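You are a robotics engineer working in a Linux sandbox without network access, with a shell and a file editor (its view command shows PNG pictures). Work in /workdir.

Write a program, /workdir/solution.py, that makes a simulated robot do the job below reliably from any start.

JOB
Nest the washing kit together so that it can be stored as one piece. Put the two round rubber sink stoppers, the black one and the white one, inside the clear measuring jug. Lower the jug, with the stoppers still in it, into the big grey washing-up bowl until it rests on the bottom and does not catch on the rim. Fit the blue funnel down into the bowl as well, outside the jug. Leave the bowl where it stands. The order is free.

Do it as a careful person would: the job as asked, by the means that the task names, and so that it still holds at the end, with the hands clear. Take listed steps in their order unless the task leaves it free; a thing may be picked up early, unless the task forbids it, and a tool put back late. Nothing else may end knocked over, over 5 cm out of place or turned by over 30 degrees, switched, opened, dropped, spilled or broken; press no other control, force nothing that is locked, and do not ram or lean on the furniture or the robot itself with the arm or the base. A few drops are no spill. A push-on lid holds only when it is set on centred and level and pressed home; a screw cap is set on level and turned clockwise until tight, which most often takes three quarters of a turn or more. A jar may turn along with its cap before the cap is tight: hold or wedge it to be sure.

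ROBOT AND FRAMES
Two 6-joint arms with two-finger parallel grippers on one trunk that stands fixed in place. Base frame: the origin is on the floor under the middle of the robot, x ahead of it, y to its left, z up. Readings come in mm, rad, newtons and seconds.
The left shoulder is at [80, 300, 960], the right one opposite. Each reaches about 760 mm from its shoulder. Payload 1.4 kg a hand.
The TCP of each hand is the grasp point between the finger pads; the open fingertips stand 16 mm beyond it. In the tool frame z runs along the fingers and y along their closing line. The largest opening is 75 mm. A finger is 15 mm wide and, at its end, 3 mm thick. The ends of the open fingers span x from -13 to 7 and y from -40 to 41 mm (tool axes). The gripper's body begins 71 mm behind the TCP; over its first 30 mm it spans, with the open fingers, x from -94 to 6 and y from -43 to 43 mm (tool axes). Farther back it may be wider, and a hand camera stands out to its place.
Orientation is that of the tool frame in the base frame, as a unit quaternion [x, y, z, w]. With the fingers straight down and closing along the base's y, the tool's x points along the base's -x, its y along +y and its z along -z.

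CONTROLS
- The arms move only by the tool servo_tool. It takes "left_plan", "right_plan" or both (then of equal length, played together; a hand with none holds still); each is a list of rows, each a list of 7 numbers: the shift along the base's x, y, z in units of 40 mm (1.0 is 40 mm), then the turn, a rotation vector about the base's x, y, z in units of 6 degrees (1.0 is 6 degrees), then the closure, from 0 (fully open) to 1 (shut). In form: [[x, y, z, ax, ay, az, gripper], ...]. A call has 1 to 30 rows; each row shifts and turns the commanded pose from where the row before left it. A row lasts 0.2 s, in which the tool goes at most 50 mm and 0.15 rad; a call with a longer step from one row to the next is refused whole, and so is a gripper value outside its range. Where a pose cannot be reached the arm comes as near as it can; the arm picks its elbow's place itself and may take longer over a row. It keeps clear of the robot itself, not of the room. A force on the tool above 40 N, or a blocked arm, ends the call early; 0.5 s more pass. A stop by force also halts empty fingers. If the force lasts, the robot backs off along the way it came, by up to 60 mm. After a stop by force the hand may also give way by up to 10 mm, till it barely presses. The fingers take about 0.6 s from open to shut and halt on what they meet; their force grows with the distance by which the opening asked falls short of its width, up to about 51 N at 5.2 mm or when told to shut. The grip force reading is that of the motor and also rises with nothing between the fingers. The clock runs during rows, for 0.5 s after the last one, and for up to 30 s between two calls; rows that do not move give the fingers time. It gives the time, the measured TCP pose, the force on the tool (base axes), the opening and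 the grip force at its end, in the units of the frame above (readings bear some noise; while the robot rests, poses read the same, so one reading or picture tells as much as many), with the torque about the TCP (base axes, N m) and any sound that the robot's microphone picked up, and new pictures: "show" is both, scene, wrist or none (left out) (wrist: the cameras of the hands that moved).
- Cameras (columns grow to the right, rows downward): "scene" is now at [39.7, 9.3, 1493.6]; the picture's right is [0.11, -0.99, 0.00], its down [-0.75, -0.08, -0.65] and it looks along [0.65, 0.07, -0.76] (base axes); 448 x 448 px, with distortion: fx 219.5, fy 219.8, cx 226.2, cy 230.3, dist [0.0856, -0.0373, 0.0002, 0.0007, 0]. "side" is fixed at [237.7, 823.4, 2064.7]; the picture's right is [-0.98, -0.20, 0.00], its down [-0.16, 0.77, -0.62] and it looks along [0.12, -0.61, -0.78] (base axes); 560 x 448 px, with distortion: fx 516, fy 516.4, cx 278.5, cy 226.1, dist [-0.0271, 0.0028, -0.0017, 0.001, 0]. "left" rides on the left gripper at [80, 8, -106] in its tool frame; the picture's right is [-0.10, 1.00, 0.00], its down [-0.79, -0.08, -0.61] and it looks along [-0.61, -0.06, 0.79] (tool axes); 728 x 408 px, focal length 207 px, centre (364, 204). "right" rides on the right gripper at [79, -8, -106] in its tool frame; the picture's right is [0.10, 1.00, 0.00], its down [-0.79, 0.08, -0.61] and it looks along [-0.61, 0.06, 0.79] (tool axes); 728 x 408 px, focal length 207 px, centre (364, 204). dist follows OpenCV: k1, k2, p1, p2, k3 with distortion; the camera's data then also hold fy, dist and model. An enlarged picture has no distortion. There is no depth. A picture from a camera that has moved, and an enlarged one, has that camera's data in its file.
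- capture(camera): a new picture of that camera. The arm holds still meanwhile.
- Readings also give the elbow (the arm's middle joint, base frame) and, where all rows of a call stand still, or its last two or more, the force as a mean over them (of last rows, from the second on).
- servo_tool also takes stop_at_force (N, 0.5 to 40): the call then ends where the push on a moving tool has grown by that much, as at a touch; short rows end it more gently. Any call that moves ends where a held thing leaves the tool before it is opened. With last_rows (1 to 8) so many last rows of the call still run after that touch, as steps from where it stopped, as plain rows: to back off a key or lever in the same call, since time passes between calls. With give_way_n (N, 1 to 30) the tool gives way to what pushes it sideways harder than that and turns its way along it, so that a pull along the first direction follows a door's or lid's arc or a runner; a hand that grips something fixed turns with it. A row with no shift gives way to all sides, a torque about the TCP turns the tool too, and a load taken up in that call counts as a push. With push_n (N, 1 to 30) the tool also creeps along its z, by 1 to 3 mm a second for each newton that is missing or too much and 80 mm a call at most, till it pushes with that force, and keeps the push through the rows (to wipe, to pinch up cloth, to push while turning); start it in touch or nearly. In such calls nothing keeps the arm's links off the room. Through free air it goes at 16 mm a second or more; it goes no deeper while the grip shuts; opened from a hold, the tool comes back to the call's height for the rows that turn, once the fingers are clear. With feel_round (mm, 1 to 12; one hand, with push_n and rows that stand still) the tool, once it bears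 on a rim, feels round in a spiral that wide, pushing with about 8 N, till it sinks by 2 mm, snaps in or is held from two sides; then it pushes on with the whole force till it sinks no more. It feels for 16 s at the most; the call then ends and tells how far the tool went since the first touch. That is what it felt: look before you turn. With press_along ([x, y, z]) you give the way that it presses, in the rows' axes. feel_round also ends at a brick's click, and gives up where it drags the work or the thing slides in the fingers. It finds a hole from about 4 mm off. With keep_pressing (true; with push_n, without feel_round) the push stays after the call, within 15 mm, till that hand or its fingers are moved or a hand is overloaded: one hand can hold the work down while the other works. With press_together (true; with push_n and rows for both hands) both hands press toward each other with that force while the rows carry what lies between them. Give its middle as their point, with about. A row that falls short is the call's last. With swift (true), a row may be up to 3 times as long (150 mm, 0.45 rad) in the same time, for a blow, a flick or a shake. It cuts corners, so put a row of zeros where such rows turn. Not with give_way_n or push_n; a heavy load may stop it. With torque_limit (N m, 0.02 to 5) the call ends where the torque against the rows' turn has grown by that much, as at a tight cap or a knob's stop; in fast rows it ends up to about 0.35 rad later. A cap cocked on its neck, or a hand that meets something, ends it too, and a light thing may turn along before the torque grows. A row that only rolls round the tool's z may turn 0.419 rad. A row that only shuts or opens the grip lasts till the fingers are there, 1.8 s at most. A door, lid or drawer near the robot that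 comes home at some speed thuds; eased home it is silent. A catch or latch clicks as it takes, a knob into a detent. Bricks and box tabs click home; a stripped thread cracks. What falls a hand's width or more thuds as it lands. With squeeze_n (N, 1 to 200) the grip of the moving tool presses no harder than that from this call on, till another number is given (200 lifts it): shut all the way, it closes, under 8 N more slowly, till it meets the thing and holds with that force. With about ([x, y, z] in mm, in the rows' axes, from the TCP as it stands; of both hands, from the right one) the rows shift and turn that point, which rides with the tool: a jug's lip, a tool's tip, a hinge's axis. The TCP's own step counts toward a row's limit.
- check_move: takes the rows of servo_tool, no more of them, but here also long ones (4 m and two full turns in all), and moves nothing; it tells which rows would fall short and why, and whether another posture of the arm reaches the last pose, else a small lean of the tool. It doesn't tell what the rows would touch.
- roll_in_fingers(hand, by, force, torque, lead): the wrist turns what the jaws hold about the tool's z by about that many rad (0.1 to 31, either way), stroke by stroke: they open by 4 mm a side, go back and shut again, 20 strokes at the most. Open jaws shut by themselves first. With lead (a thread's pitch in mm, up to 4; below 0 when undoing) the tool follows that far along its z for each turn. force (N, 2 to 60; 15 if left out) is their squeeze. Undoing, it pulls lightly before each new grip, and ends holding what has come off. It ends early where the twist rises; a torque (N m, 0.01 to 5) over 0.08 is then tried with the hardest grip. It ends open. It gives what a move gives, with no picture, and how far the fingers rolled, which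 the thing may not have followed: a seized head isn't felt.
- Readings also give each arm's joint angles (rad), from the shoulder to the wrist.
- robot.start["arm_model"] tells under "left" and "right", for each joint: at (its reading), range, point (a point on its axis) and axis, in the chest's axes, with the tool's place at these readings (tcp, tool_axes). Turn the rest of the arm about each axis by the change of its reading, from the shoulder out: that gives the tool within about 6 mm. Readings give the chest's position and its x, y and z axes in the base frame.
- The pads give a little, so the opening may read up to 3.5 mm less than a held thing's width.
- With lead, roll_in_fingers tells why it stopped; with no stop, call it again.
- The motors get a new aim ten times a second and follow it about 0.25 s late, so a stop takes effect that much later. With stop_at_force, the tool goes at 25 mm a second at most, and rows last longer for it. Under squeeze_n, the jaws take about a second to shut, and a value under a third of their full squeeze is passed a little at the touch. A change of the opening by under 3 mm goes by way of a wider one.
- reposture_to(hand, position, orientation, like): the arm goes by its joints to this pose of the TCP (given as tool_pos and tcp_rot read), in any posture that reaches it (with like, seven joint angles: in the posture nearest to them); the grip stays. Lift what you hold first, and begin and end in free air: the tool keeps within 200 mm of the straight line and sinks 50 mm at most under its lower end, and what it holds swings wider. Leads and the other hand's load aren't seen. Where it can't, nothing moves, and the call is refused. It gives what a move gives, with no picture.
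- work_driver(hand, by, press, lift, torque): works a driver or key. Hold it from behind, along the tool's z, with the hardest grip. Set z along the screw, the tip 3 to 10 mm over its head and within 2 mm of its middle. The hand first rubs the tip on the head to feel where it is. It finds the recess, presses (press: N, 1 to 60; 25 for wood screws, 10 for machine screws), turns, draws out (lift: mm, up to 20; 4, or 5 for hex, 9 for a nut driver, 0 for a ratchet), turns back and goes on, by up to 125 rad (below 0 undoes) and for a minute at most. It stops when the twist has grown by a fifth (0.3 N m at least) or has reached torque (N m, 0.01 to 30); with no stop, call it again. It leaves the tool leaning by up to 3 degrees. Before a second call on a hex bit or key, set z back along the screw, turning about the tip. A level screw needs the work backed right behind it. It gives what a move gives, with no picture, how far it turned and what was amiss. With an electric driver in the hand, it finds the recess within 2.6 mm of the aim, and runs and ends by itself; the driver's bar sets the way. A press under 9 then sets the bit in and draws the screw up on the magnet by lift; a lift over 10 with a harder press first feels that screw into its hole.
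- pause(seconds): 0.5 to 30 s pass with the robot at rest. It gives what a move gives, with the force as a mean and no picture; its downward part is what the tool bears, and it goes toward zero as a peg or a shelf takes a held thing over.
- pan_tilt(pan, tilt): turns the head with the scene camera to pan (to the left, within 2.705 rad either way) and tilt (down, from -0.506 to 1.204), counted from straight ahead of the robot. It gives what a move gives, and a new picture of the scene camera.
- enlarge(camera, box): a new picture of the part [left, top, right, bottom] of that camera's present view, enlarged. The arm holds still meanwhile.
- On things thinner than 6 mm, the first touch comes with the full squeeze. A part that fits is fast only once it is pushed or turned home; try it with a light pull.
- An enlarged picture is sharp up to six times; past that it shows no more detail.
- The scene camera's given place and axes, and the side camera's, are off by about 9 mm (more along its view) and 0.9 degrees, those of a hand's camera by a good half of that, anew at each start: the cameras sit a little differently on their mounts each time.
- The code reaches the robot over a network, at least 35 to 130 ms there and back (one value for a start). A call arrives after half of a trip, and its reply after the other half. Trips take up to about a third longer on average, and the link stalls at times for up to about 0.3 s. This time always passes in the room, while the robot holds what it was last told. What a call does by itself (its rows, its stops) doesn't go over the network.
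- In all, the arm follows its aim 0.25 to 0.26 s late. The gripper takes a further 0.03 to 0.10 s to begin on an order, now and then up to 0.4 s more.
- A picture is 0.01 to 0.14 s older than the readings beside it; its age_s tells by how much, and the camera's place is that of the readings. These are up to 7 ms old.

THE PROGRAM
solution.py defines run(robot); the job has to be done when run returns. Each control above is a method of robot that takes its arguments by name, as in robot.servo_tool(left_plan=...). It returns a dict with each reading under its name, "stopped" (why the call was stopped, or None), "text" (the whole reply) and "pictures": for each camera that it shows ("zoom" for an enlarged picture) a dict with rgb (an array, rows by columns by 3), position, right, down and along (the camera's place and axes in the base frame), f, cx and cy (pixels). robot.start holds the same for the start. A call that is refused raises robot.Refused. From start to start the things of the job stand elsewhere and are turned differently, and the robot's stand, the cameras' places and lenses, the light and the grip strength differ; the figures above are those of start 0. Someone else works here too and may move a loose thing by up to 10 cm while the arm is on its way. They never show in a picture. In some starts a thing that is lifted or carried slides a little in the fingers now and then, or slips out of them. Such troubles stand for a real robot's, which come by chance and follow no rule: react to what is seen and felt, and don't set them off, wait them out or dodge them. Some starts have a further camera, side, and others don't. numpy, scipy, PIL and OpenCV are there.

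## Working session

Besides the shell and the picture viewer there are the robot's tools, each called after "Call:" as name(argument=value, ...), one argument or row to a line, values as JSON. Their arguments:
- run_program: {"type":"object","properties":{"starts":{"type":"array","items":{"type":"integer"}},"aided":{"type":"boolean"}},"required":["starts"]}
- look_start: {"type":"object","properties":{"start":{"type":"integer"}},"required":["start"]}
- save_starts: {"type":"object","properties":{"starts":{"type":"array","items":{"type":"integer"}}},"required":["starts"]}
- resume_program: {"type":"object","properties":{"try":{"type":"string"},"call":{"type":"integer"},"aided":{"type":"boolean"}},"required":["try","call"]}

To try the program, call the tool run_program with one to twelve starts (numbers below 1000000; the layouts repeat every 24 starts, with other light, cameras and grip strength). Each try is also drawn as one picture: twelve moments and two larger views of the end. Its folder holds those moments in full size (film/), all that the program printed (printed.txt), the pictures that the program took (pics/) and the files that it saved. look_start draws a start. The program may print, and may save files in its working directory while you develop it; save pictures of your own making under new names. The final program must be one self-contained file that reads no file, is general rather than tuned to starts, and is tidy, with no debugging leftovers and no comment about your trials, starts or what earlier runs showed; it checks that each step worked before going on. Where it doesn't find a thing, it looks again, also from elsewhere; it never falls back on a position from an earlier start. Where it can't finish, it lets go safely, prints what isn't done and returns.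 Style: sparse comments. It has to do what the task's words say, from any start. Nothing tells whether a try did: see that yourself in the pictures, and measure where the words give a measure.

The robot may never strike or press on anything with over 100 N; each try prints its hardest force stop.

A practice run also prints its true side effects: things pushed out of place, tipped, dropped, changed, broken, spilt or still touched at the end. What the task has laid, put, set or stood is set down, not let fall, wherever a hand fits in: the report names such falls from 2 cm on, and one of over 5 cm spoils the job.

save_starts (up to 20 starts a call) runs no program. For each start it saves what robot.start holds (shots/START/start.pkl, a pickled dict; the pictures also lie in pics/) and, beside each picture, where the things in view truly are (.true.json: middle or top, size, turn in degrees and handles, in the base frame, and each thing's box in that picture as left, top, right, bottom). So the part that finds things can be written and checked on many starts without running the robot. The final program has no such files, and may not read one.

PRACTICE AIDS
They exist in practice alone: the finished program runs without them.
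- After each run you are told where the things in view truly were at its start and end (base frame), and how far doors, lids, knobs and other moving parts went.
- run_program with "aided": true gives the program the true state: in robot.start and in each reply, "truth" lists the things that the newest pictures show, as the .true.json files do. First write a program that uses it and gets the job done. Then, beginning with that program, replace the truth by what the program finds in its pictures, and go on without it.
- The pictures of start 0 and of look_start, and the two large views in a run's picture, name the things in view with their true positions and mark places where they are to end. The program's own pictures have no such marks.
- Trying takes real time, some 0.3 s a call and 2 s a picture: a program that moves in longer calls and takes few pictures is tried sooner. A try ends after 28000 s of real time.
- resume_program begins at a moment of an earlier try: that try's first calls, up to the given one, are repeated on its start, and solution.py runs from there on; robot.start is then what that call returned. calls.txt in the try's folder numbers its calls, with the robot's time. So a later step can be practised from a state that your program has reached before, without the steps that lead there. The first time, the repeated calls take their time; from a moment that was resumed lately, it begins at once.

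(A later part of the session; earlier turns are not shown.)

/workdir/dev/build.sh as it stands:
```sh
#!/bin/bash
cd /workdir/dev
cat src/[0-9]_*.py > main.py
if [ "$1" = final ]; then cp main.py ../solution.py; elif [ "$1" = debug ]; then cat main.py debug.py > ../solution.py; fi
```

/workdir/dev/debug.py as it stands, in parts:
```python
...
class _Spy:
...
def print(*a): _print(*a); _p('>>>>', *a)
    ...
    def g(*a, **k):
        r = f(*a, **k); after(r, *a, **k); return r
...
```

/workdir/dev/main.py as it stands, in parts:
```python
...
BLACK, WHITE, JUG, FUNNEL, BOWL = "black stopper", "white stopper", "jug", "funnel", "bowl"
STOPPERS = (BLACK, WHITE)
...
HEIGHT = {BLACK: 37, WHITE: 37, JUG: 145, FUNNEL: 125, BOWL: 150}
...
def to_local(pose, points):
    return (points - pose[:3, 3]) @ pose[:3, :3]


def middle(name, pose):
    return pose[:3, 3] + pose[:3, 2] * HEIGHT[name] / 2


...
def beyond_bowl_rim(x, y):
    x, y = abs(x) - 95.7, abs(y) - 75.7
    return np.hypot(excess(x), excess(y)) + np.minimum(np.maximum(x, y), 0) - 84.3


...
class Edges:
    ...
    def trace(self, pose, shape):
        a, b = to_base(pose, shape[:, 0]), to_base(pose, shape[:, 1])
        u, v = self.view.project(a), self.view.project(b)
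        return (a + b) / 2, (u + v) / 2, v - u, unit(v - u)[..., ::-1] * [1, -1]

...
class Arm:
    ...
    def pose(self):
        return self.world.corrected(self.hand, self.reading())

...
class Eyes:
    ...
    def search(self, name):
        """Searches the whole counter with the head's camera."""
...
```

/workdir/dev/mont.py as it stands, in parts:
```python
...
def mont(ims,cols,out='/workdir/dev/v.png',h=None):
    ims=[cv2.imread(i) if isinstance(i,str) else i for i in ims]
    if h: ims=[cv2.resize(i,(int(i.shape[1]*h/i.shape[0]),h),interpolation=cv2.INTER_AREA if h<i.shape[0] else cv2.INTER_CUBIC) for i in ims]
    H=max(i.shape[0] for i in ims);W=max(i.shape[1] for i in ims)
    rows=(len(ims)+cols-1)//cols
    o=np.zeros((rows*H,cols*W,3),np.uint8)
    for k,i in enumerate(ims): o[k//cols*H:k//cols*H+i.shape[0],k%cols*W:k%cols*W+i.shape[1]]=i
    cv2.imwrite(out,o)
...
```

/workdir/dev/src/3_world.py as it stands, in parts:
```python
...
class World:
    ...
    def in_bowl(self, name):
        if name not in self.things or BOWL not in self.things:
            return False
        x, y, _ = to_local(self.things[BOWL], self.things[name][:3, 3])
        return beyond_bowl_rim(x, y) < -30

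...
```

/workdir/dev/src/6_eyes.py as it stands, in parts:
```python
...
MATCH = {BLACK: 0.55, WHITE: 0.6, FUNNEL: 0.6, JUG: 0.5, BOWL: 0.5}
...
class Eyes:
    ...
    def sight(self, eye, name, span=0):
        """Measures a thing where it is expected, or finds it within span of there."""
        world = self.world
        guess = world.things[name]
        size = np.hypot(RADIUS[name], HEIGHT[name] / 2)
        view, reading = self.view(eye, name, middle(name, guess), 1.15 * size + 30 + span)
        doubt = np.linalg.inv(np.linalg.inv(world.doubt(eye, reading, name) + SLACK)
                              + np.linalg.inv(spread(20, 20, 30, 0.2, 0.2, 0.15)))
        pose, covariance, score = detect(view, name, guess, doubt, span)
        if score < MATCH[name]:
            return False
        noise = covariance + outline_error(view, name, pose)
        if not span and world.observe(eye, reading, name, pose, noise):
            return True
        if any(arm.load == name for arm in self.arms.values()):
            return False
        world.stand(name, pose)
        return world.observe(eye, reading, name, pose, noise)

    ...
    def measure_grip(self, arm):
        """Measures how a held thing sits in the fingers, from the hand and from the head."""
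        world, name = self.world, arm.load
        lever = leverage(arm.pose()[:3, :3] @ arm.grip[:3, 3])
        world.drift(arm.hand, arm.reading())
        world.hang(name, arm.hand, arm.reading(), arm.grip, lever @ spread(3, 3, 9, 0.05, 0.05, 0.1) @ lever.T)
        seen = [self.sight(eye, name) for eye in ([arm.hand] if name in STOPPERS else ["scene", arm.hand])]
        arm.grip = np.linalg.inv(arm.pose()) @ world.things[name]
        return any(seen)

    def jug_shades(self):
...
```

```bash
cd /workdir/dev; cat > summ.py <<'E'
import sys,glob,re,numpy as np,pickle
from main import *; from tp import tpose
np.set_printoptions(precision=0,suppress=True,linewidth=220)
num=lambda s:np.array(s.split(),float)
for d in sorted(glob.glob('/workdir/runs/'+sys.argv[1])):
    out=[]; G={}; Q={}
    for l in open(d+'/trace.txt'):
        m=re.search(r'(#\d+) sight (\w+) ([a-z ]+) (\d+) (\w+) q (\S+) vis (\S+) inn \[(.*?)\]',l)
        if m:
            c=int(l[1:4]); inn=num(m[8])
            if m[5]=='False' or (c>24 and m[4]!='0'): out.append('%s %s %s %s %s q%s v%s'%(m[1],m[2],m[3][:6],m[4],m[5][0],m[6],m[7]))
            else: Q[m[3][:3]]=min(Q.get(m[3][:3],1),float(m[6]))
        m=re.search(r'GRIP ([a-z ]+) (\w+) tcp \[(.*?)\] w (\S+)',l)
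        if m: G.setdefault(m[1][:3],[]).append(np.r_[num(m[3]),float(m[4])])
        if '!!' in l or '>>>>' in l and 'cpu' not in l and 'remaining []' not in l: out.append(l.strip()[:200])
    print(d.split('/')[-1],' '.join('%s %s'%(k,'/'.join('%.0f'%g[2] for g in v)) for k,v in G.items()),'| minq',*Q.values(),'|','; '.join(out))
    L=pickle.load(open(d+'/log.pkl','rb'))[1]; last={}; ev=[]
    for i,(v,name,_,_,_,res,t) in enumerate(L):
        if t is None: continue
        p=np.r_[t['centre'],t['yaw']]
        if name in last and t['foot_top_z'][0]<860 and 2.5<np.linalg.norm((p-last[name])[:2]): ev.append('#%d %s moved %s'%(i,name,p-last[name]))
        last[name]=p
    if ev: print('       ',*ev)
E
python summ.py '01[01]*'
```

```text
010_start19 bla 34/34/34 whi 37/37/37 fun 100/102/102 jug 122/122/123 | minq 0.69 0.69 0.58 0.73 0.71 | [ 48  71.9] >>>> 0.42877194; [ 79 114.5] >>>> 0.38227344
010_start5 bla 33/33/35 whi 38/38/38 fun 100/101/101 jug 133/134/137 | minq 0.69 0.7 0.53 0.7 0.61 | #25 right jug 0 F q0.49 v0.65; [ 49  73.9] >>>> 0.39265493; #39 right jug 0 F q0.47 v0.68; [ 76 110.0] >>>> 0.45653382; #66 right jug 0 F q0.47 v0.59; #68 right jug 0 F q0.24 v0.28
010_start9 bla 34/34/34 whi 35/35/35 fun 102/102/102 jug 127/128/140 | minq 0.69 0.67 0.52 0.61 0.82 | #18 right black  0 F q0.24 v1.00; #19 scene black  0 F q0.06 v1.00; #20 right black  120 T q0.77 v1.00; [ 48  72.3] >>>> 0.45304883; [ 76 109.8] >>>> 0.63223594
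        #18 black stopper moved [55. 47.  0.  7.] #28 jug moved [-3. -1.  0.  6.]
011_start10 bla 34/34/34 whi 36/36/36 fun 97/97/97 jug 122/122/119 | minq 0.58 0.79 0.53 0.72 0.79 | #64 scene jug 0 F q0.24 v0.11
011_start11 bla 34/34/34 whi 36/36/36 fun 99/100/100 jug 118/120/131 | minq 0.63 0.82 0.57 0.78 0.67 | #63 right jug 0 F q0.44 v0.62
011_start13 bla 35/35/35 whi 35/35/35 fun 101/101/101 jug 118/120/118 | minq 0.76 0.86 0.5 0.75 0.85 | #31 right white  0 F q0.03 v1.00; #32 scene white  0 F q0.00 v1.00; #33 right white  120 T q0.92 v1.00; #66 scene jug 0 F q0.29 v0.22
        #31 white stopper moved [ 19. -81.   0.  -3.]
011_start15 bla 34/34/34 whi 35/35/35 fun 102/101/101 jug 121/121/133 | minq 0.61 0.65 0.58 0.76 0.86 | #64 right jug 0 F q0.47 v0.61; #65 scene jug 0 F q0.35 v0.17
        #39 jug moved [-3. -3.  0.  2.]
011_start16 bla 34/34/34 whi 36/36/36 fun 102/102/102 jug 126/126/125 | minq 0.65 0.79 0.52 0.79 0.82 | #18 right black  0 F q0.13 v0.90; #19 scene black  0 F q0.16 v0.88; #20 right black  120 T q0.78 v1.00; #66 right jug 0 F q0.46 v0.63; #68 right jug 0 F q0.49 v0.26
        #18 black stopper moved [ 71. -70.   0.   6.] #42 jug moved [-5.  2.  0.  3.]
011_start17 bla 36/36/36 whi 36/36/36 fun 98/98/98 jug 120/121/132 | minq 0.64 0.84 0.58 0.81 0.76 | #18 right black  0 F q0.14 v1.00; #19 scene black  0 F q0.10 v1.00; #20 right black  120 T q0.87 v1.00
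        #18 black stopper moved [ 25. -55.   0. -10.]
011_start18 bla 36/36/36 whi 34/34/34 fun 98/97/98 jug 121/121/125 | minq 0.69 0.72 0.53 0.75 0.81 | 
011_start2 bla 36/36/36 whi 37/37/37 fun 101/101/101 jug 119/120/129 | minq 0.65 0.78 0.52 0.75 0.8 | #46 scene funnel 0 F q0.55 v0.24
011_start3 bla 37/37/37 whi 36/36/36 fun 101/101/101 jug 120/121/129 | minq 0.58 0.62 0.59 0.8 0.83 | 
011_start6 bla 35/35/35 whi 35/36/36 fun 100/99/100 jug 117/118/122 | minq 0.68 0.76 0.57 0.64 0.8 | #64 scene jug 0 F q0.33 v0.17
011_start7 bla 35/35/35 whi 37/37/37 fun 100/100/100 jug 126/127/143 | minq 0.66 0.87 0.53 0.57 0.77 | 
011_start8 bla 34/34/34 whi 34/34/35 fun 100/100/100 jug 121/121/136 | minq 0.67 0.68 0.53 0.78 0.83 | #18 right black  0 F q0.06 v1.00; #19 scene black  0 F q0.04 v1.00; #20 right black  120 T q0.85 v1.00
        #18 black stopper moved [ 16. -61.   0.   1.] #28 jug moved [-5. -1.  0.  6.] #41 jug moved [-4. -2.  0.  4.]
```

```bash
cd /workdir/dev; for s in 7 8 17; do grep -B3 -A1 "GRIP jug" ../runs/011_start$s/trace.txt | tail -9 | cut -c1-170; echo; done; python - <<'E'
import pickle,cv2; from mont import mont
ims=[]
for s in (7,8,17):
    I=pickle.load(open(f'../runs/011_start{s}/log.pkl','rb'))[0]
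    ims+=[cv2.imdecode(I[i],1) for i in (-9,-6,-4,-5)]
mont(ims,4,h=330)
E
```

```text
[118 172.4] #62 sight right bowl 0 True q 0.66 vis 0.91 inn [-0.6  6.9 -0.2  0.4  0.3  0.7] err [-2.8 -1.7 -0.1] eye [-0.   0.  -0.   1.6  0.3 -2.8]
[119 172.4] #63 sight scene jug 0 True q 0.79 vis 0.78 inn [-2.  -0.  -1.5  0.9  0.9  6.9] err [-12.3  -9.   13.3] eye [-4.3  1.7 15.7 -0.9  0.2  0.9]
[120 172.4] #64 sight right jug 0 True q 0.53 vis 0.59 inn [ 3.  -0.   0.4 -0.2 -0.2 -4. ] err [-11.   -8.3  13.3] eye [-0.   0.  -0.   1.5  0.3 -2.8]
[120 172.4]   GRIP jug True tcp [ 51.1 -22.9 127. ] w 7.7 est [ 406.    -9.1 1038.3] 9 true [ 417.    -0.8 1025.     8. ]
[121 178.9]   follow right [ 589.7   -3.  1014.9   -6.4   55.6    2.1] off [-1.4 -0.2 -4.9 -0.8  1.   0.6] [-4.8, -3.3, -3.7]
[122 178.9] #65 sight scene jug 0 True q 0.59 vis 0.32 inn [ 2.5  4.  -2.7  0.7  0.2 -2. ] err [-2.5 -2.2  2.4] eye [-5.2  0.8 15.6 -1.   0.2  0.9]
[123 178.9] #66 sight right jug 0 True q 0.66 vis 0.32 inn [  4.7   2.2 -17.4   0.8  -1.1  -0.9] err [ 4.2 -2.2 -3.1] eye [-0.  -0.  -0.   1.3  0.3 -2.6]
[123 178.9]   GRIP jug True tcp [ 51.8 -25.4 143.2] w 7.7 est [591.9  53.4 875.9] 0 true [587.7  55.6 879.    1. ]
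[124 181.3]   follow right [ 588.8   -3.2 1001.6   -5.9   55.4    2.2] off [ 1.8  1.7  0.6  0.1 -0.   0.1] [6.8, 5.0, 1.9]

[127 179.7] #65 sight right bowl 0 True q 0.67 vis 0.92 inn [ 7.3  8.5  2.7  0.6 -0.2 -0.1] err [ 1.8 -0.8 -0.2] eye [-0.   0.  -0.1  3.4 -2.1  3.4]
[128 179.7] #66 sight scene jug 0 True q 0.69 vis 0.78 inn [ 0.9 -1.9 -1.5 -0.3 -0.4 -1.2] err [-1.7 -7.1  8.1] eye [ -5.5  -0.5 -15.    1.3  -0.7   0.5]
[129 179.7] #67 sight right jug 0 True q 0.53 vis 0.62 inn [2.9 2.9 1.7 0.1 0.2 0.5] err [-1.9 -4.8  9.2] eye [-0.   0.  -0.   3.2 -2.1  3.4]
[129 179.7]   GRIP jug True tcp [ 48.1 -23.8 121. ] w 7.9 est [ 472.8 -109.  1039.2] 7 true [ 474.7 -104.2 1030.     7. ]
[130 186.3]   follow right [ 641.6  -94.7 1008.8   -8.4   52.5    3.6] off [-2.  -0.7 -4.5 -0.7  0.8  0.3] [2.3, 0.9, -0.6]
[131 186.3] #68 sight scene jug 0 True q 0.58 vis 0.33 inn [-4.7  1.5  1.9 -0.9  0.5  3.4] err [-0.6 -0.2  2.7] eye [ -8.   -2.  -15.    1.2  -0.7   0.6]
[132 186.3] #69 sight right jug 0 True q 0.54 vis 0.30 inn [  4.    2.  -18.3   0.9  -0.4  -1.1] err [ 6.1 -2.4 -2.8] eye [-0.   0.  -0.1  3.1 -2.1  3.5]
[132 186.3]   GRIP jug True tcp [ 48.6 -26.9 135.7] w 7.9 est [643.5 -42.9 878.2] 1 true [637.4 -40.5 881.    1. ]
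[133 188.9]   follow right [639.8 -95.3 994.9  -8.2  52.9   3.5] off [ 1.9  0.2  0.1  0.1 -0.4  0.2] [6.9, 4.1, 1.5]

[122 179.5] #64 sight right bowl 0 True q 0.64 vis 0.89 inn [ 3.7 10.5  2.3  0.5  0.  -0.2] err [-2.9 -7.7 -0.1] eye [-0.   0.  -0.   4.9 -0.9  1.4]
[123 179.5] #65 sight scene jug 0 True q 0.71 vis 0.72 inn [ 0.6 -3.  -3.3  0.9  0.3  3.6] err [-5.9 -9.6  5.9] eye [-4.5  0.8 -1.9  0.1  0.1  1.3]
[124 179.5] #66 sight right jug 0 True q 0.58 vis 0.65 inn [ 3.9  1.6  1.9 -0.2  0.3 -1.8] err [-4.5 -7.4  7. ] eye [-0.   0.  -0.   4.7 -0.9  1.3]
[124 179.5]   GRIP jug True tcp [ 48.7 -22.6 121.1] w 7.8 est [ 437.4  -48.8 1049. ] 4 true [ 441.8  -41.4 1042.     4. ]
[125 186.2]   follow right [ 583.5  -46.9 1008.9  -11.8   49.1    2.1] off [-1.5 -1.7 -4.2 -1.   1.2  0.5] [-4.0, -2.8, -3.3]
[126 186.2] #67 sight scene jug 0 True q 0.59 vis 0.34 inn [-3.9  1.8  2.4 -1.1  0.   1.1] err [-4.8 -7.   2.3] eye [-7.1 -0.9 -1.8 -0.   0.2  1.3]
[127 186.2] #68 sight right jug 0 True q 0.69 vis 0.32 inn [ -2.1   4.2 -14.2   0.6   0.5   0.1] err [-0.8 -8.2 -1.8] eye [-0.   0.  -0.   4.7 -1.   1.5]
[127 186.2]   GRIP jug True tcp [ 51.2 -24.1 132.4] w 7.8 est [587.4   4.9 879.2] 2 true [588.1  13.2 881.    1. ]
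[128 189.1]   follow right [582.1 -48.  991.8 -11.3  48.8   1.7] off [ 3.1  1.6  2.   0.2 -0.4 -0.2] [7.3, 5.7, 1.1]
```

View /workdir/dev/v.png

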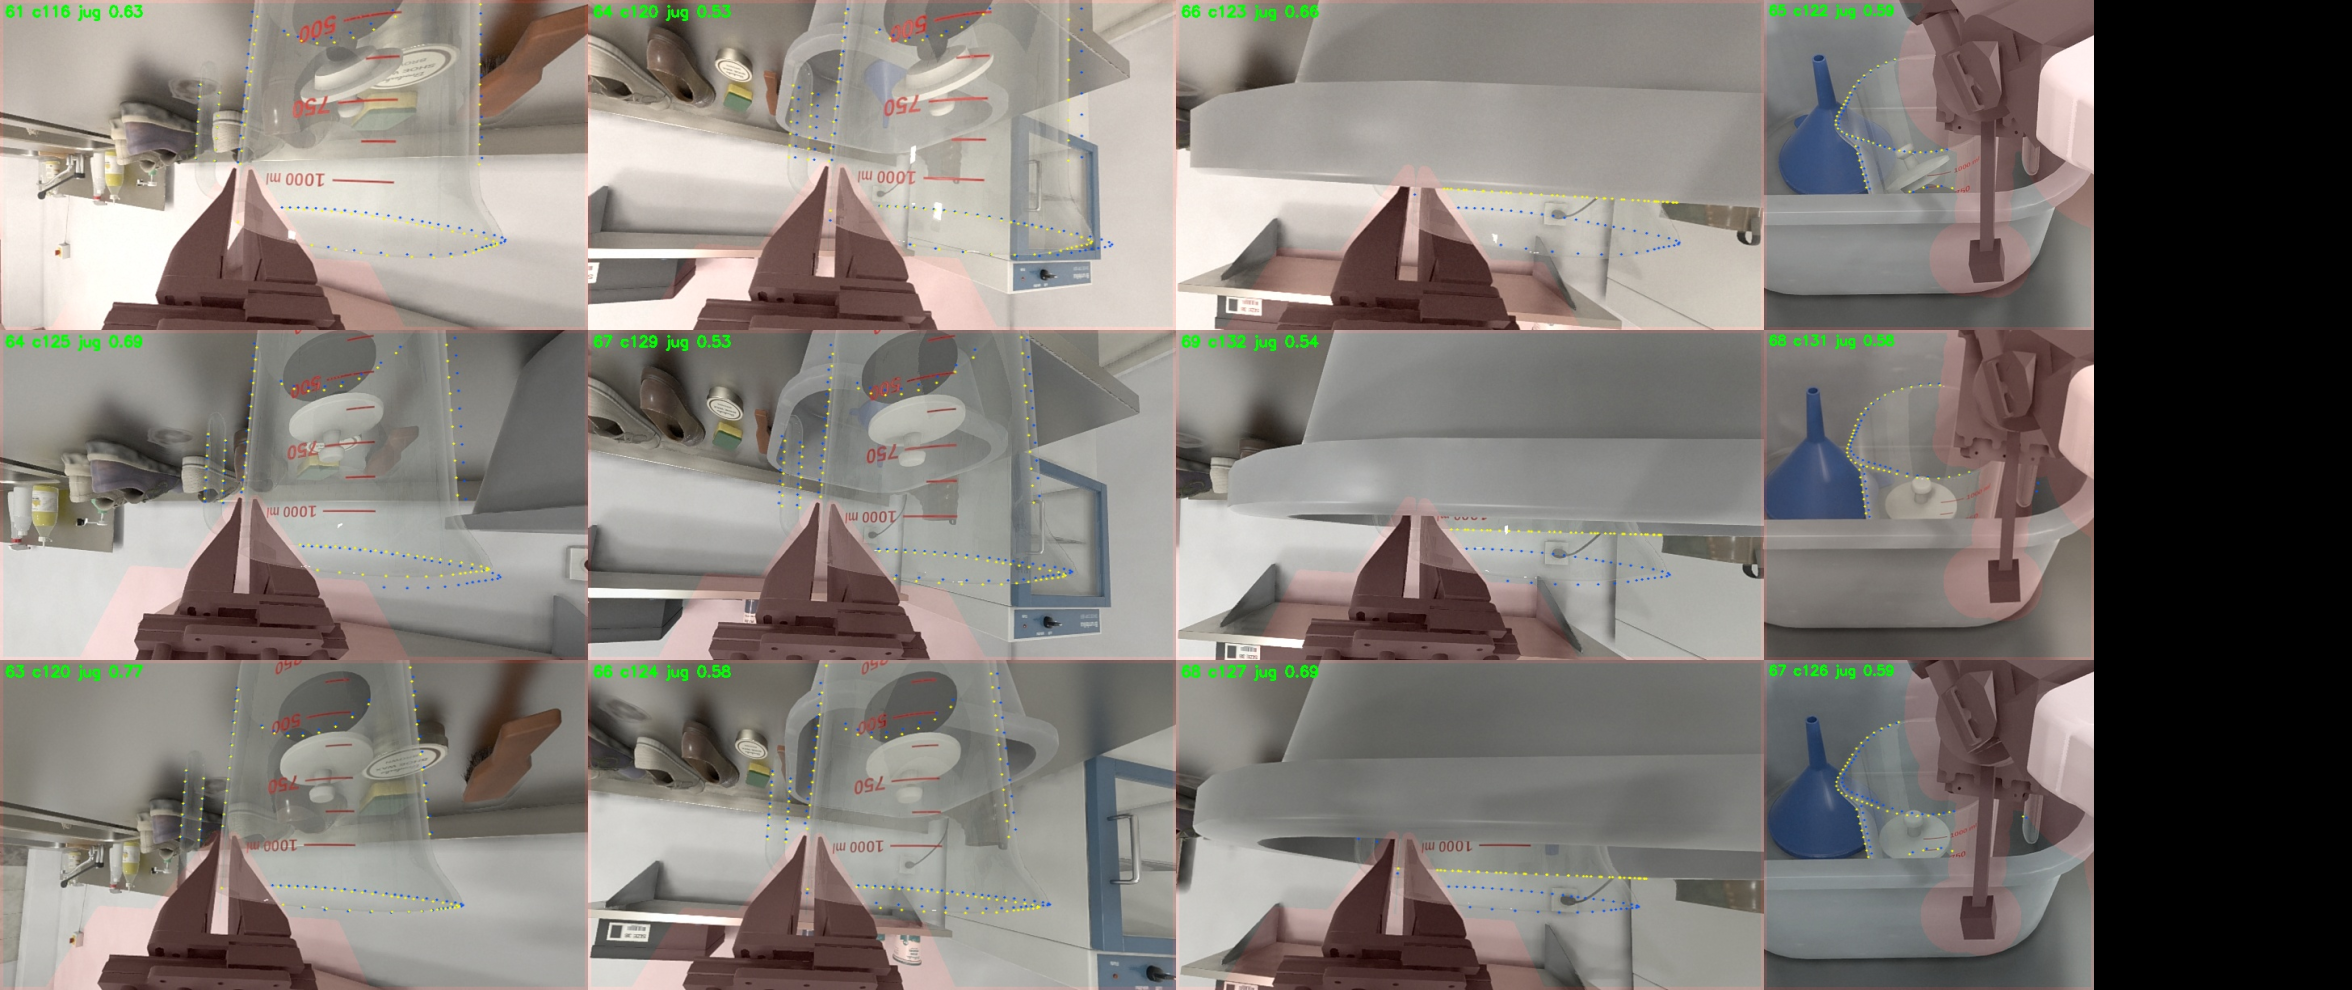

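```bash
cd /workdir/dev; python - <<'E'
p='src/6_eyes.py'; s=open(p).read()
s=s.replace('''        seen = [self.sight(eye, name) for eye in ([arm.hand] if name in STOPPERS else ["scene", arm.hand])]
        arm.grip = np.linalg.inv(arm.pose()) @ world.things[name]
        return any(seen)
''','''        behind_wall = name == JUG and world.in_bowl(JUG)
        from_head = name not in STOPPERS and self.sight("scene", name)
        from_hand = not behind_wall and self.sight(arm.hand, name)
        arm.grip = np.linalg.inv(arm.pose()) @ world.things[name]
        return from_head or from_hand
''')
s=s.replace("if score < MATCH[name]:\n            return False","if score < (MATCH[name] if span else 0.45):\n            return False")
open(p,'w').write(s)
p='src/3_world.py'; s=open(p).read()
s=s.replace('''        x, y, _ = to_local(self.things[BOWL], self.things[name][:3, 3])
        return beyond_bowl_rim(x, y) < -30''','''        x, y, z = to_local(self.things[BOWL], middle(name, self.things[name]))
        return beyond_bowl_rim(x, y) < -30 and z < HEIGHT[BOWL]''')
open(p,'w').write(s)
E
./build.sh debug
```

```text
(no output)
```

Call:
run_program(
  starts=[24,25,28,36,38,43,53,57,66,79,80,91],
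  aided=true,
)

```text
start 24: the program ran to its end; ended at 182 s after 128 calls; force stops 0; side effects: none; picture: runs/012_start24/film.png
truly, at the start (base frame, mm): black sink stopper middle [434.0, -195.0, 876.0], turned -34.0 degrees; measuring jug middle [550.0, -265.0, 930.0], turned -90.0 degrees; white sink stopper middle [439.0, -343.0, 876.0], turned -167.0 degrees; washing up bowl middle [550.0, 50.0, 933.0], turned -90.0 degrees; funnel middle [473.0, 368.0, 920.0], turned -36.0 degrees; order card middle [710.0, 270.0, 858.0], turned -97.0 degrees; left cupboard door middle [429.0, 317.0, 475.0], turned to 0.0 degrees (shut 0.0, open 95.0); brown wax tin's lid middle [720.0, -230.0, 878.0], turned -90.0 degrees; brown wax tin middle [720.0, -230.0, 869.0], turned -90.0 degrees; top drawer middle [597.0, -557.0, 705.0], slid to 0.0 (shut 0.0, open 440.0); rubber stamp middle [830.0, 320.0, 897.0], turned -73.0 degrees; left brown ankle boot middle [820.0, 450.0, 951.0], turned 0.0 degrees
truly, at the end (base frame, mm): black sink stopper middle [511.0, 17.0, 884.0], turned -74.0 degrees; measuring jug middle [491.0, 12.0, 934.0], turned -121.0 degrees; white sink stopper middle [473.0, 33.0, 894.0], turned -164.0 degrees; washing up bowl middle [550.0, 50.0, 933.0], turned -90.0 degrees; funnel middle [604.0, 106.0, 924.0], turned -61.0 degrees
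truly, parts that move: left cupboard door turns from 0 (shut) to 95 (open) degrees: 0 at the start, 0 to 0 on the way, 0 at the end; top drawer slides from 0 (shut) to 440 (open) mm: 0 at the start, 0 to 0 on the way, 0 at the end; right cupboard door turns from 0 (shut) to 95 (open) degrees: 0 at the start, 0 to 0 on the way, 0 at the end; second drawer slides from 0 (shut) to 440 (open) mm: 0 at the start, 0 to 0 on the way, 0 at the end
remaining []
cpu 43

start 25: the program ran to its end; ended at 203 s after 134 calls; force stops 0; side effects: none; picture: runs/012_start25/film.png
truly, at the start (base frame, mm): black sink stopper middle [513.0, -196.0, 876.0], turned -143.0 degrees; measuring jug middle [668.0, -256.0, 930.0], turned -91.0 degrees; white sink stopper middle [573.0, -408.0, 876.0], turned 178.0 degrees; washing up bowl middle [650.0, 100.0, 933.0], turned -90.0 degrees; funnel middle [658.0, 371.0, 920.0], turned -86.0 degrees; top drawer middle [697.0, -507.0, 705.0], slid to 0.0 (shut 0.0, open 440.0); order card middle [810.0, 320.0, 858.0], turned -97.0 degrees; left cupboard door middle [529.0, 367.0, 475.0], turned to 0.0 degrees (shut 0.0, open 95.0); brown wax tin's lid middle [820.0, -180.0, 878.0], turned -90.0 degrees; brown wax tin middle [820.0, -180.0, 869.0], turned -90.0 degrees
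truly, at the end (base frame, mm): black sink stopper middle [602.0, 57.0, 890.0], turned -121.0 degrees; measuring jug middle [594.0, 36.0, 934.0], turned -63.0 degrees; white sink stopper middle [575.0, 78.0, 904.0], turned -172.0 degrees; washing up bowl middle [650.0, 100.0, 933.0], turned -90.0 degrees; funnel middle [704.0, 148.0, 924.0], turned -69.0 degrees
truly, parts that move: top drawer slides from 0 (shut) to 440 (open) mm: 0 at the start, 0 to 0 on the way, 0 at the end; left cupboard door turns from 0 (shut) to 95 (open) degrees: 0 at the start, 0 to 0 on the way, 0 at the end; right cupboard door turns from 0 (shut) to 95 (open) degrees: 0 at the start, 0 to 0 on the way, 0 at the end; second drawer slides from 0 (shut) to 440 (open) mm: 0 at the start, 0 to 0 on the way, 0 at the end
remaining []
cpu 43

start 28: the program ran to its end; ended at 204 s after 130 calls; force stops 0; side effects: none; picture: runs/012_start28/film.png
truly, at the start (base frame, mm): black sink stopper middle [532.0, -202.0, 876.0], turned 147.0 degrees; measuring jug middle [665.0, -316.0, 930.0], turned -86.0 degrees; white sink stopper middle [535.0, -431.0, 876.0], turned 127.0 degrees; washing up bowl middle [656.0, 79.0, 933.0], turned 177.0 degrees; funnel middle [624.0, 391.0, 920.0], turned -133.0 degrees; order card middle [810.0, 270.0, 858.0], turned -97.0 degrees; brown wax tin's lid middle [820.0, -230.0, 878.0], turned -90.0 degrees; brown wax tin middle [820.0, -230.0, 869.0], turned -90.0 degrees; left cupboard door middle [529.0, 317.0, 475.0], turned to 0.0 degrees (shut 0.0, open 95.0); top drawer middle [697.0, -557.0, 705.0], slid to 0.0 (shut 0.0, open 440.0)
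truly, at the end (base frame, mm): black sink stopper middle [582.0, 51.0, 885.0], turned 178.0 degrees; measuring jug middle [589.0, 38.0, 934.0], turned -59.0 degrees; white sink stopper middle [603.0, 70.0, 906.0], turned 153.0 degrees; washing up bowl middle [656.0, 79.0, 933.0], turned 177.0 degrees; funnel middle [718.0, 116.0, 924.0], turned -163.0 degrees
truly, parts that move: left cupboard door turns from 0 (shut) to 95 (open) degrees: 0 at the start, 0 to 0 on the way, 0 at the end; top drawer slides from 0 (shut) to 440 (open) mm: 0 at the start, 0 to 0 on the way, 0 at the end; right cupboard door turns from 0 (shut) to 95 (open) degrees: 0 at the start, 0 to 0 on the way, 0 at the end; second drawer slides from 0 (shut) to 440 (open) mm: 0 at the start, 0 to 0 on the way, 0 at the end
remaining []
cpu 45

start 36: the program ran to its end; ended at 196 s after 136 calls; force stops 0; side effects: none; picture: runs/012_start36/film.png
truly, at the start (base frame, mm): black sink stopper middle [409.0, -111.0, 876.0], turned 173.0 degrees; measuring jug middle [564.0, -124.0, 930.0], turned -11.0 degrees; white sink stopper middle [477.0, -351.0, 876.0], turned 12.0 degrees; washing up bowl middle [550.0, 150.0, 933.0], turned -90.0 degrees; funnel middle [449.0, 448.0, 920.0], turned -86.0 degrees; top drawer middle [597.0, -457.0, 705.0], slid to 0.0 (shut 0.0, open 440.0); brown wax tin's lid middle [720.0, -130.0, 878.0], turned -90.0 degrees; brown wax tin middle [720.0, -130.0, 869.0], turned -90.0 degrees; order card middle [710.0, 370.0, 858.0], turned -97.0 degrees; left brown Gresparo loafer middle [830.0, -255.0, 900.0], turned 0.0 degrees; second drawer middle [597.0, -457.0, 534.0], slid to 0.0 (shut 0.0, open 440.0); left cupboard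 door middle [429.0, 417.0, 475.0], turned to 0.0 degrees (shut 0.0, open 95.0)
truly, at the end (base frame, mm): black sink stopper middle [507.0, 91.0, 884.0], turned 99.0 degrees; measuring jug middle [509.0, 89.0, 934.0], turned -40.0 degrees; white sink stopper middle [472.0, 111.0, 900.0], turned 45.0 degrees; washing up bowl middle [550.0, 150.0, 933.0], turned -90.0 degrees; funnel middle [586.0, 205.0, 924.0], turned -99.0 degrees
truly, parts that move: top drawer slides from 0 (shut) to 440 (open) mm: 0 at the start, 0 to 0 on the way, 0 at the end; second drawer slides from 0 (shut) to 440 (open) mm: 0 at the start, 0 to 0 on the way, 0 at the end; left cupboard door turns from 0 (shut) to 95 (open) degrees: 0 at the start, 0 to 0 on the way, 0 at the end; right cupboard door turns from 0 (shut) to 95 (open) degrees: 0 at the start, 0 to 0 on the way, 0 at the end
remaining []
cpu 44

start 38: the program ran to its end; ended at 210 s after 146 calls; force stops 0; side effects: none; picture: runs/012_start38/film.png
truly, at the start (base frame, mm): black sink stopper middle [526.0, -254.0, 876.0], turned -13.0 degrees; measuring jug middle [663.0, -335.0, 930.0], turned 98.0 degrees; white sink stopper middle [520.0, -449.0, 876.0], turned -121.0 degrees; washing up bowl middle [650.0, 0.0, 933.0], turned -90.0 degrees; funnel middle [541.0, 309.0, 920.0], turned 20.0 degrees; order card middle [810.0, 220.0, 858.0], turned -97.0 degrees; brown wax tin's lid middle [820.0, -280.0, 878.0], turned -90.0 degrees; brown wax tin middle [820.0, -280.0, 869.0], turned -90.0 degrees; left cupboard door middle [529.0, 267.0, 475.0], turned to 0.0 degrees (shut 0.0, open 95.0)
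truly, at the end (base frame, mm): black sink stopper middle [615.0, -57.0, 884.0], turned -8.0 degrees; measuring jug middle [605.0, -44.0, 934.0], turned 107.0 degrees; white sink stopper middle [639.0, -51.0, 912.0], turned -82.0 degrees; washing up bowl middle [650.0, 0.0, 933.0], turned -90.0 degrees; funnel middle [704.0, 59.0, 924.0], turned 40.0 degrees
truly, parts that move: left cupboard door turns from 0 (shut) to 95 (open) degrees: 0 at the start, 0 to 0 on the way, 0 at the end; right cupboard door turns from 0 (shut) to 95 (open) degrees: 0 at the start, 0 to 0 on the way, 0 at the end; top drawer slides from 0 (shut) to 440 (open) mm: 0 at the start, 0 to 0 on the way, 0 at the end; second drawer slides from 0 (shut) to 440 (open) mm: 0 at the start, 0 to 0 on the way, 0 at the end
remaining []
cpu 46

start 43: the program ran to its end; ended at 190 s after 131 calls; force stops 0; side effects: none; picture: runs/012_start43/film.png
truly, at the start (base frame, mm): black sink stopper middle [534.0, -284.0, 876.0], turned 32.0 degrees; measuring jug middle [650.0, -315.0, 930.0], turned -90.0 degrees; white sink stopper middle [520.0, -435.0, 876.0], turned 159.0 degrees; washing up bowl middle [624.0, 27.0, 933.0], turned -1.0 degrees; funnel middle [552.0, 306.0, 920.0], turned -119.0 degrees; order card middle [810.0, 220.0, 858.0], turned -97.0 degrees; left cupboard door middle [529.0, 267.0, 475.0], turned to 0.0 degrees (shut 0.0, open 95.0)
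truly, at the end (base frame, mm): black sink stopper middle [562.0, 12.0, 884.0], turned 63.0 degrees; measuring jug middle [560.0, -1.0, 934.0], turned -69.0 degrees; white sink stopper middle [580.0, 29.0, 912.0], turned -179.0 degrees; washing up bowl middle [624.0, 27.0, 933.0], turned -1.0 degrees; funnel middle [679.0, 60.0, 924.0], turned -118.0 degrees; brown wax tin's lid middle [820.0, -280.0, 878.0], turned -90.0 degrees; brown wax tin middle [820.0, -280.0, 869.0], turned -90.0 degrees; order card middle [810.0, 220.0, 858.0], turned -97.0 degrees; polishing brush middle [880.0, -188.0, 877.0], turned 8.0 degrees
truly, parts that move: left cupboard door turns from 0 (shut) to 95 (open) degrees: 0 at the start, 0 to 0 on the way, 0 at the end; top drawer slides from 0 (shut) to 440 (open) mm: 0 at the start, 0 to 0 on the way, 0 at the end; right cupboard door turns from 0 (shut) to 95 (open) degrees: 0 at the start, 0 to 0 on the way, 0 at the end; second drawer slides from 0 (shut) to 440 (open) mm: 0 at the start, 0 to 0 on the way, 0 at the end
Traceback (most recent call last):
  File "solution.py", line 1305, in run
    try: _run(_Spy(robot))
         ~~~~^^^^^^^^^^^^^
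  File "solution.py", line 1232, in run
    Job(robot).work()
    ~~~~~~~~~~~~~~~^^
  File "solution.py", line 1221, in work
    self.nest(name)
    ~~~~~~~~~^^^^^^
  File "solution.py", line 1211, in nest
    arm.travel(arm.rest)
    ~~~~~~~~~~^^^^^^^^^^
  File "solution.py", line 943, in travel
    raise Setback(f"there is no clear way for the {self.hand} hand")
<run_path>.Setback: there is no clear way for the right hand

cpu 42

start 53: the program ran to its end; ended at 208 s after 140 calls; force stops 0; side effects: none; picture: runs/012_start53/film.png
truly, at the start (base frame, mm): black sink stopper middle [579.0, -215.0, 876.0], turned 6.0 degrees; measuring jug middle [727.0, -262.0, 930.0], turned 112.0 degrees; white sink stopper middle [560.0, -314.0, 876.0], turned -27.0 degrees; washing up bowl middle [700.0, 50.0, 933.0], turned -90.0 degrees; funnel middle [620.0, 408.0, 920.0], turned 137.0 degrees; left cupboard door middle [579.0, 317.0, 475.0], turned to 0.0 degrees (shut 0.0, open 95.0)
truly, at the end (base frame, mm): black sink stopper middle [665.0, -8.0, 885.0], turned 17.0 degrees; measuring jug middle [640.0, 4.0, 934.0], turned 126.0 degrees; white sink stopper middle [628.0, 8.0, 894.0], turned -48.0 degrees; washing up bowl middle [700.0, 50.0, 933.0], turned -90.0 degrees; funnel middle [748.0, 131.0, 924.0], turned 134.0 degrees
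truly, parts that move: left cupboard door turns from 0 (shut) to 95 (open) degrees: 0 at the start, 0 to 0 on the way, 0 at the end; top drawer slides from 0 (shut) to 440 (open) mm: 0 at the start, 0 to 0 on the way, 0 at the end; right cupboard door turns from 0 (shut) to 95 (open) degrees: 0 at the start, 0 to 0 on the way, 0 at the end
remaining []
cpu 42

start 57: the program ran to its end; ended at 207 s after 137 calls; force stops 0; side effects: none; picture: runs/012_start57/film.png
truly, at the start (base frame, mm): black sink stopper middle [561.0, -217.0, 876.0], turned 160.0 degrees; measuring jug middle [700.0, -265.0, 930.0], turned -90.0 degrees; white sink stopper middle [630.0, -409.0, 876.0], turned -76.0 degrees; washing up bowl middle [700.0, 50.0, 933.0], turned -90.0 degrees; funnel middle [639.0, 457.0, 920.0], turned 170.0 degrees; left cupboard door middle [579.0, 317.0, 475.0], turned to 0.0 degrees (shut 0.0, open 95.0)
truly, at the end (base frame, mm): black sink stopper middle [652.0, 19.0, 886.0], turned -177.0 degrees; measuring jug middle [648.0, -7.0, 934.0], turned -64.0 degrees; white sink stopper middle [616.0, 7.0, 894.0], turned 38.0 degrees; washing up bowl middle [700.0, 50.0, 933.0], turned -90.0 degrees; funnel middle [742.0, 124.0, 924.0], turned 140.0 degrees
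truly, parts that move: left cupboard door turns from 0 (shut) to 95 (open) degrees: 0 at the start, 0 to 0 on the way, 0 at the end; top drawer slides from 0 (shut) to 440 (open) mm: 0 at the start, 0 to 0 on the way, 0 at the end; second drawer slides from 0 (shut) to 440 (open) mm: 0 at the start, 0 to 0 on the way, 0 at the end
remaining []
cpu 44

start 66: the program ran to its end; ended at 195 s after 132 calls; force stops 0; side effects: none; picture: runs/012_start66/film.png
truly, at the start (base frame, mm): black sink stopper middle [514.0, -201.0, 876.0], turned -28.0 degrees; measuring jug middle [650.0, -265.0, 930.0], turned -90.0 degrees; white sink stopper middle [528.0, -355.0, 876.0], turned 118.0 degrees; washing up bowl middle [632.0, 85.0, 933.0], turned 2.0 degrees; funnel middle [637.0, 408.0, 920.0], turned 91.0 degrees; order card middle [810.0, 270.0, 858.0], turned -97.0 degrees; brown wax tin's lid middle [820.0, -230.0, 878.0], turned -90.0 degrees; brown wax tin middle [820.0, -230.0, 869.0], turned -90.0 degrees; left cupboard door middle [529.0, 317.0, 475.0], turned to 0.0 degrees (shut 0.0, open 95.0); top drawer middle [697.0, -557.0, 705.0], slid to 0.0 (shut 0.0, open 440.0)
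truly, at the end (base frame, mm): black sink stopper middle [568.0, 68.0, 884.0], turned -15.0 degrees; measuring jug middle [563.0, 49.0, 934.0], turned -65.0 degrees; white sink stopper middle [567.0, 73.0, 921.0], turned 154.0 degrees; washing up bowl middle [632.0, 85.0, 933.0], turned 2.0 degrees; funnel middle [709.0, 132.0, 924.0], turned 57.0 degrees
truly, parts that move: left cupboard door turns from 0 (shut) to 95 (open) degrees: 0 at the start, 0 to 0 on the way, 0 at the end; top drawer slides from 0 (shut) to 440 (open) mm: 0 at the start, 0 to 0 on the way, 0 at the end; right cupboard door turns from 0 (shut) to 95 (open) degrees: 0 at the start, 0 to 0 on the way, 0 at the end; second drawer slides from 0 (shut) to 440 (open) mm: 0 at the start, 0 to 0 on the way, 0 at the end
remaining []
cpu 47

start 79: the program ran to its end; ended at 206 s after 133 calls; force stops 0; side effects: none; picture: runs/012_start79/film.png
truly, at the start (base frame, mm): black sink stopper middle [574.0, -137.0, 876.0], turned 174.0 degrees; measuring jug middle [694.0, -240.0, 930.0], turned -97.0 degrees; white sink stopper middle [518.0, -283.0, 876.0], turned -105.0 degrees; washing up bowl middle [650.0, 100.0, 933.0], turned -90.0 degrees; funnel middle [615.0, 453.0, 920.0], turned 26.0 degrees; top drawer middle [697.0, -507.0, 705.0], slid to 0.0 (shut 0.0, open 440.0); order card middle [810.0, 320.0, 858.0], turned -97.0 degrees; left cupboard door middle [529.0, 367.0, 475.0], turned to 0.0 degrees (shut 0.0, open 95.0); brown wax tin's lid middle [820.0, -180.0, 878.0], turned -90.0 degrees; brown wax tin middle [820.0, -180.0, 869.0], turned -90.0 degrees
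truly, at the end (base frame, mm): black sink stopper middle [599.0, 66.0, 884.0], turned 178.0 degrees; measuring jug middle [596.0, 42.0, 934.0], turned -65.0 degrees; white sink stopper middle [599.0, 62.0, 921.0], turned -23.0 degrees; washing up bowl middle [650.0, 100.0, 933.0], turned -90.0 degrees; funnel middle [702.0, 140.0, 924.0], turned -53.0 degrees
truly, parts that move: top drawer slides from 0 (shut) to 440 (open) mm: 0 at the start, 0 to 0 on the way, 0 at the end; left cupboard door turns from 0 (shut) to 95 (open) degrees: 0 at the start, 0 to 0 on the way, 0 at the end; right cupboard door turns from 0 (shut) to 95 (open) degrees: 0 at the start, 0 to 0 on the way, 0 at the end
remaining []
cpu 43

start 80: the program ran to its end; ended at 211 s after 140 calls; force stops 0; side effects: none; picture: runs/012_start80/film.png
truly, at the start (base frame, mm): black sink stopper middle [586.0, -260.0, 876.0], turned 160.0 degrees; measuring jug middle [700.0, -315.0, 930.0], turned -90.0 degrees; white sink stopper middle [591.0, -462.0, 876.0], turned 85.0 degrees; washing up bowl middle [700.0, 0.0, 933.0], turned -90.0 degrees; funnel middle [707.0, 284.0, 920.0], turned -54.0 degrees
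truly, at the end (base frame, mm): black sink stopper middle [651.0, -36.0, 884.0], turned 132.0 degrees; measuring jug middle [644.0, -54.0, 934.0], turned -72.0 degrees; white sink stopper middle [656.0, -34.0, 921.0], turned 131.0 degrees; washing up bowl middle [700.0, 0.0, 933.0], turned -90.0 degrees; funnel middle [750.0, 54.0, 924.0], turned -61.0 degrees
truly, parts that move: top drawer slides from 0 (shut) to 440 (open) mm: 0 at the start, 0 to 0 on the way, 0 at the end; right cupboard door turns from 0 (shut) to 95 (open) degrees: 0 at the start, 0 to 0 on the way, 0 at the end; second drawer slides from 0 (shut) to 440 (open) mm: 0 at the start, 0 to 0 on the way, 0 at the end
remaining []
cpu 44

start 91: the program ran to its end; ended at 196 s after 129 calls; force stops 0; side effects: none; picture: runs/012_start91/film.png
truly, at the start (base frame, mm): black sink stopper middle [534.0, -284.0, 876.0], turned 32.0 degrees; measuring jug middle [650.0, -315.0, 930.0], turned -90.0 degrees; white sink stopper middle [520.0, -435.0, 876.0], turned 159.0 degrees; washing up bowl middle [624.0, 27.0, 933.0], turned -1.0 degrees; funnel middle [552.0, 306.0, 920.0], turned -119.0 degrees; order card middle [810.0, 220.0, 858.0], turned -97.0 degrees; left cupboard door middle [529.0, 267.0, 475.0], turned to 0.0 degrees (shut 0.0, open 95.0)
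truly, at the end (base frame, mm): black sink stopper middle [568.0, 17.0, 884.0], turned 54.0 degrees; measuring jug middle [559.0, 2.0, 934.0], turned -70.0 degrees; white sink stopper middle [571.0, 21.0, 921.0], turned -161.0 degrees; washing up bowl middle [624.0, 27.0, 933.0], turned -1.0 degrees; funnel middle [684.0, 67.0, 924.0], turned -114.0 degrees
truly, parts that move: left cupboard door turns from 0 (shut) to 95 (open) degrees: 0 at the start, 0 to 0 on the way, 0 at the end; top drawer slides from 0 (shut) to 440 (open) mm: 0 at the start, 0 to 0 on the way, 0 at the end; right cupboard door turns from 0 (shut) to 95 (open) degrees: 0 at the start, 0 to 0 on the way, 0 at the end; second drawer slides from 0 (shut) to 440 (open) mm: 0 at the start, 0 to 0 on the way, 0 at the end
remaining []
cpu 45
```

```bash
cd /workdir/dev; python summ.py '012*'
```

```text
012_start24 bla 34/34/34 whi 34/34/34 fun 102/100/101 jug 120/120/120 | minq 0.62 0.73 0.64 0.72 0.84 | 
012_start25 bla 35/35/35 whi 36/36/36 fun 101/100/101 jug 124/126/128 | minq 0.64 0.85 0.51 0.73 0.82 | #52 scene funnel 0 F q0.43 v0.19; #64 right jug 0 F q0.44 v0.59
012_start28 bla 34/35/34 whi 37/37/37 fun 103/103/103 jug 123/123/124 | minq 0.58 0.86 0.49 0.7 0.75 | 
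012_start36 bla 33/33/33 whi 35/35/36 fun 99/100/100 jug 124/118/117 | minq 0.65 0.86 0.66 0.7 0.81 | #18 right black  0 F q0.22 v1.00; #19 scene black  0 F q0.17 v0.54; #20 right black  120 T q0.78 v1.00
        #18 black stopper moved [12. 54.  0. -3.] #28 jug moved [4. 0. 0. 1.]
012_start38 bla 35/35/35 whi 36/35/36 fun 98/98/98 jug 122/123/124 | minq 0.72 0.8 0.63 0.8 0.82 | #31 right white  0 F q0.09 v1.00; #32 scene white  0 F q0.05 v1.00; #33 right white  120 T q0.93 v1.00
        #31 white stopper moved [62. -2.  0. -7.] #42 jug moved [-4. -2.  0.  3.]
012_start43 bla 34/34/34 whi 35/35/35 fun 101/101/102 jug 119/120/119 | minq 0.75 0.82 0.65 0.8 0.84 | [131 190.0] >>>> Traceback (most recent call last):
012_start53 bla 35/35/35 whi 35/35/35 fun 99/100/99 jug 131/131/131 | minq 0.69 0.6 0.51 0.73 0.67 | [ 45  63.8]    !! None {'heard': 'thud'}
        #39 jug moved [-2. -3.  0.  1.]
012_start57 bla 34/34/34 whi 37/37/37 fun 100/100/100 jug 127/125/126 | minq 0.72 0.73 0.54 0.82 0.86 | #18 right black  0 F q0.11 v1.00; #19 scene black  0 F q0.06 v1.00; #20 right black  120 T q0.86 v1.00
        #18 black stopper moved [ 44. -70.   0. -14.] #27 jug moved [3. 0. 0. 1.]
012_start66 bla 36/36/36 whi 34/34/34 fun 100/99/100 jug 119/120/117 | minq 0.74 0.76 0.6 0.82 0.82 | 
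012_start79 bla 35/35/36 whi 36/37/37 fun 100/100/100 jug 122/123/124 | minq 0.65 0.61 0.5 0.55 0.83 | 
012_start80 bla 34/33/33 whi 34/34/34 fun 102/102/102 jug 119/122/122 | minq 0.71 0.63 0.54 0.56 0.74 | #18 right black  0 F q0.32 v1.00; #19 scene black  0 F q0.07 v1.00; #20 right black  120 T q0.80 v1.00
        #18 black stopper moved [65. 56.  0.  0.] #25 jug moved [11. -2.  0. -6.] #42 jug moved [-3.  1.  0.  3.]
012_start91 bla 34/34/34 whi 36/36/36 fun 100/99/100 jug 120/121/118 | minq 0.68 0.58 0.59 0.75 0.77 | 
        #25 jug moved [4. 0. 0. 0.]
```

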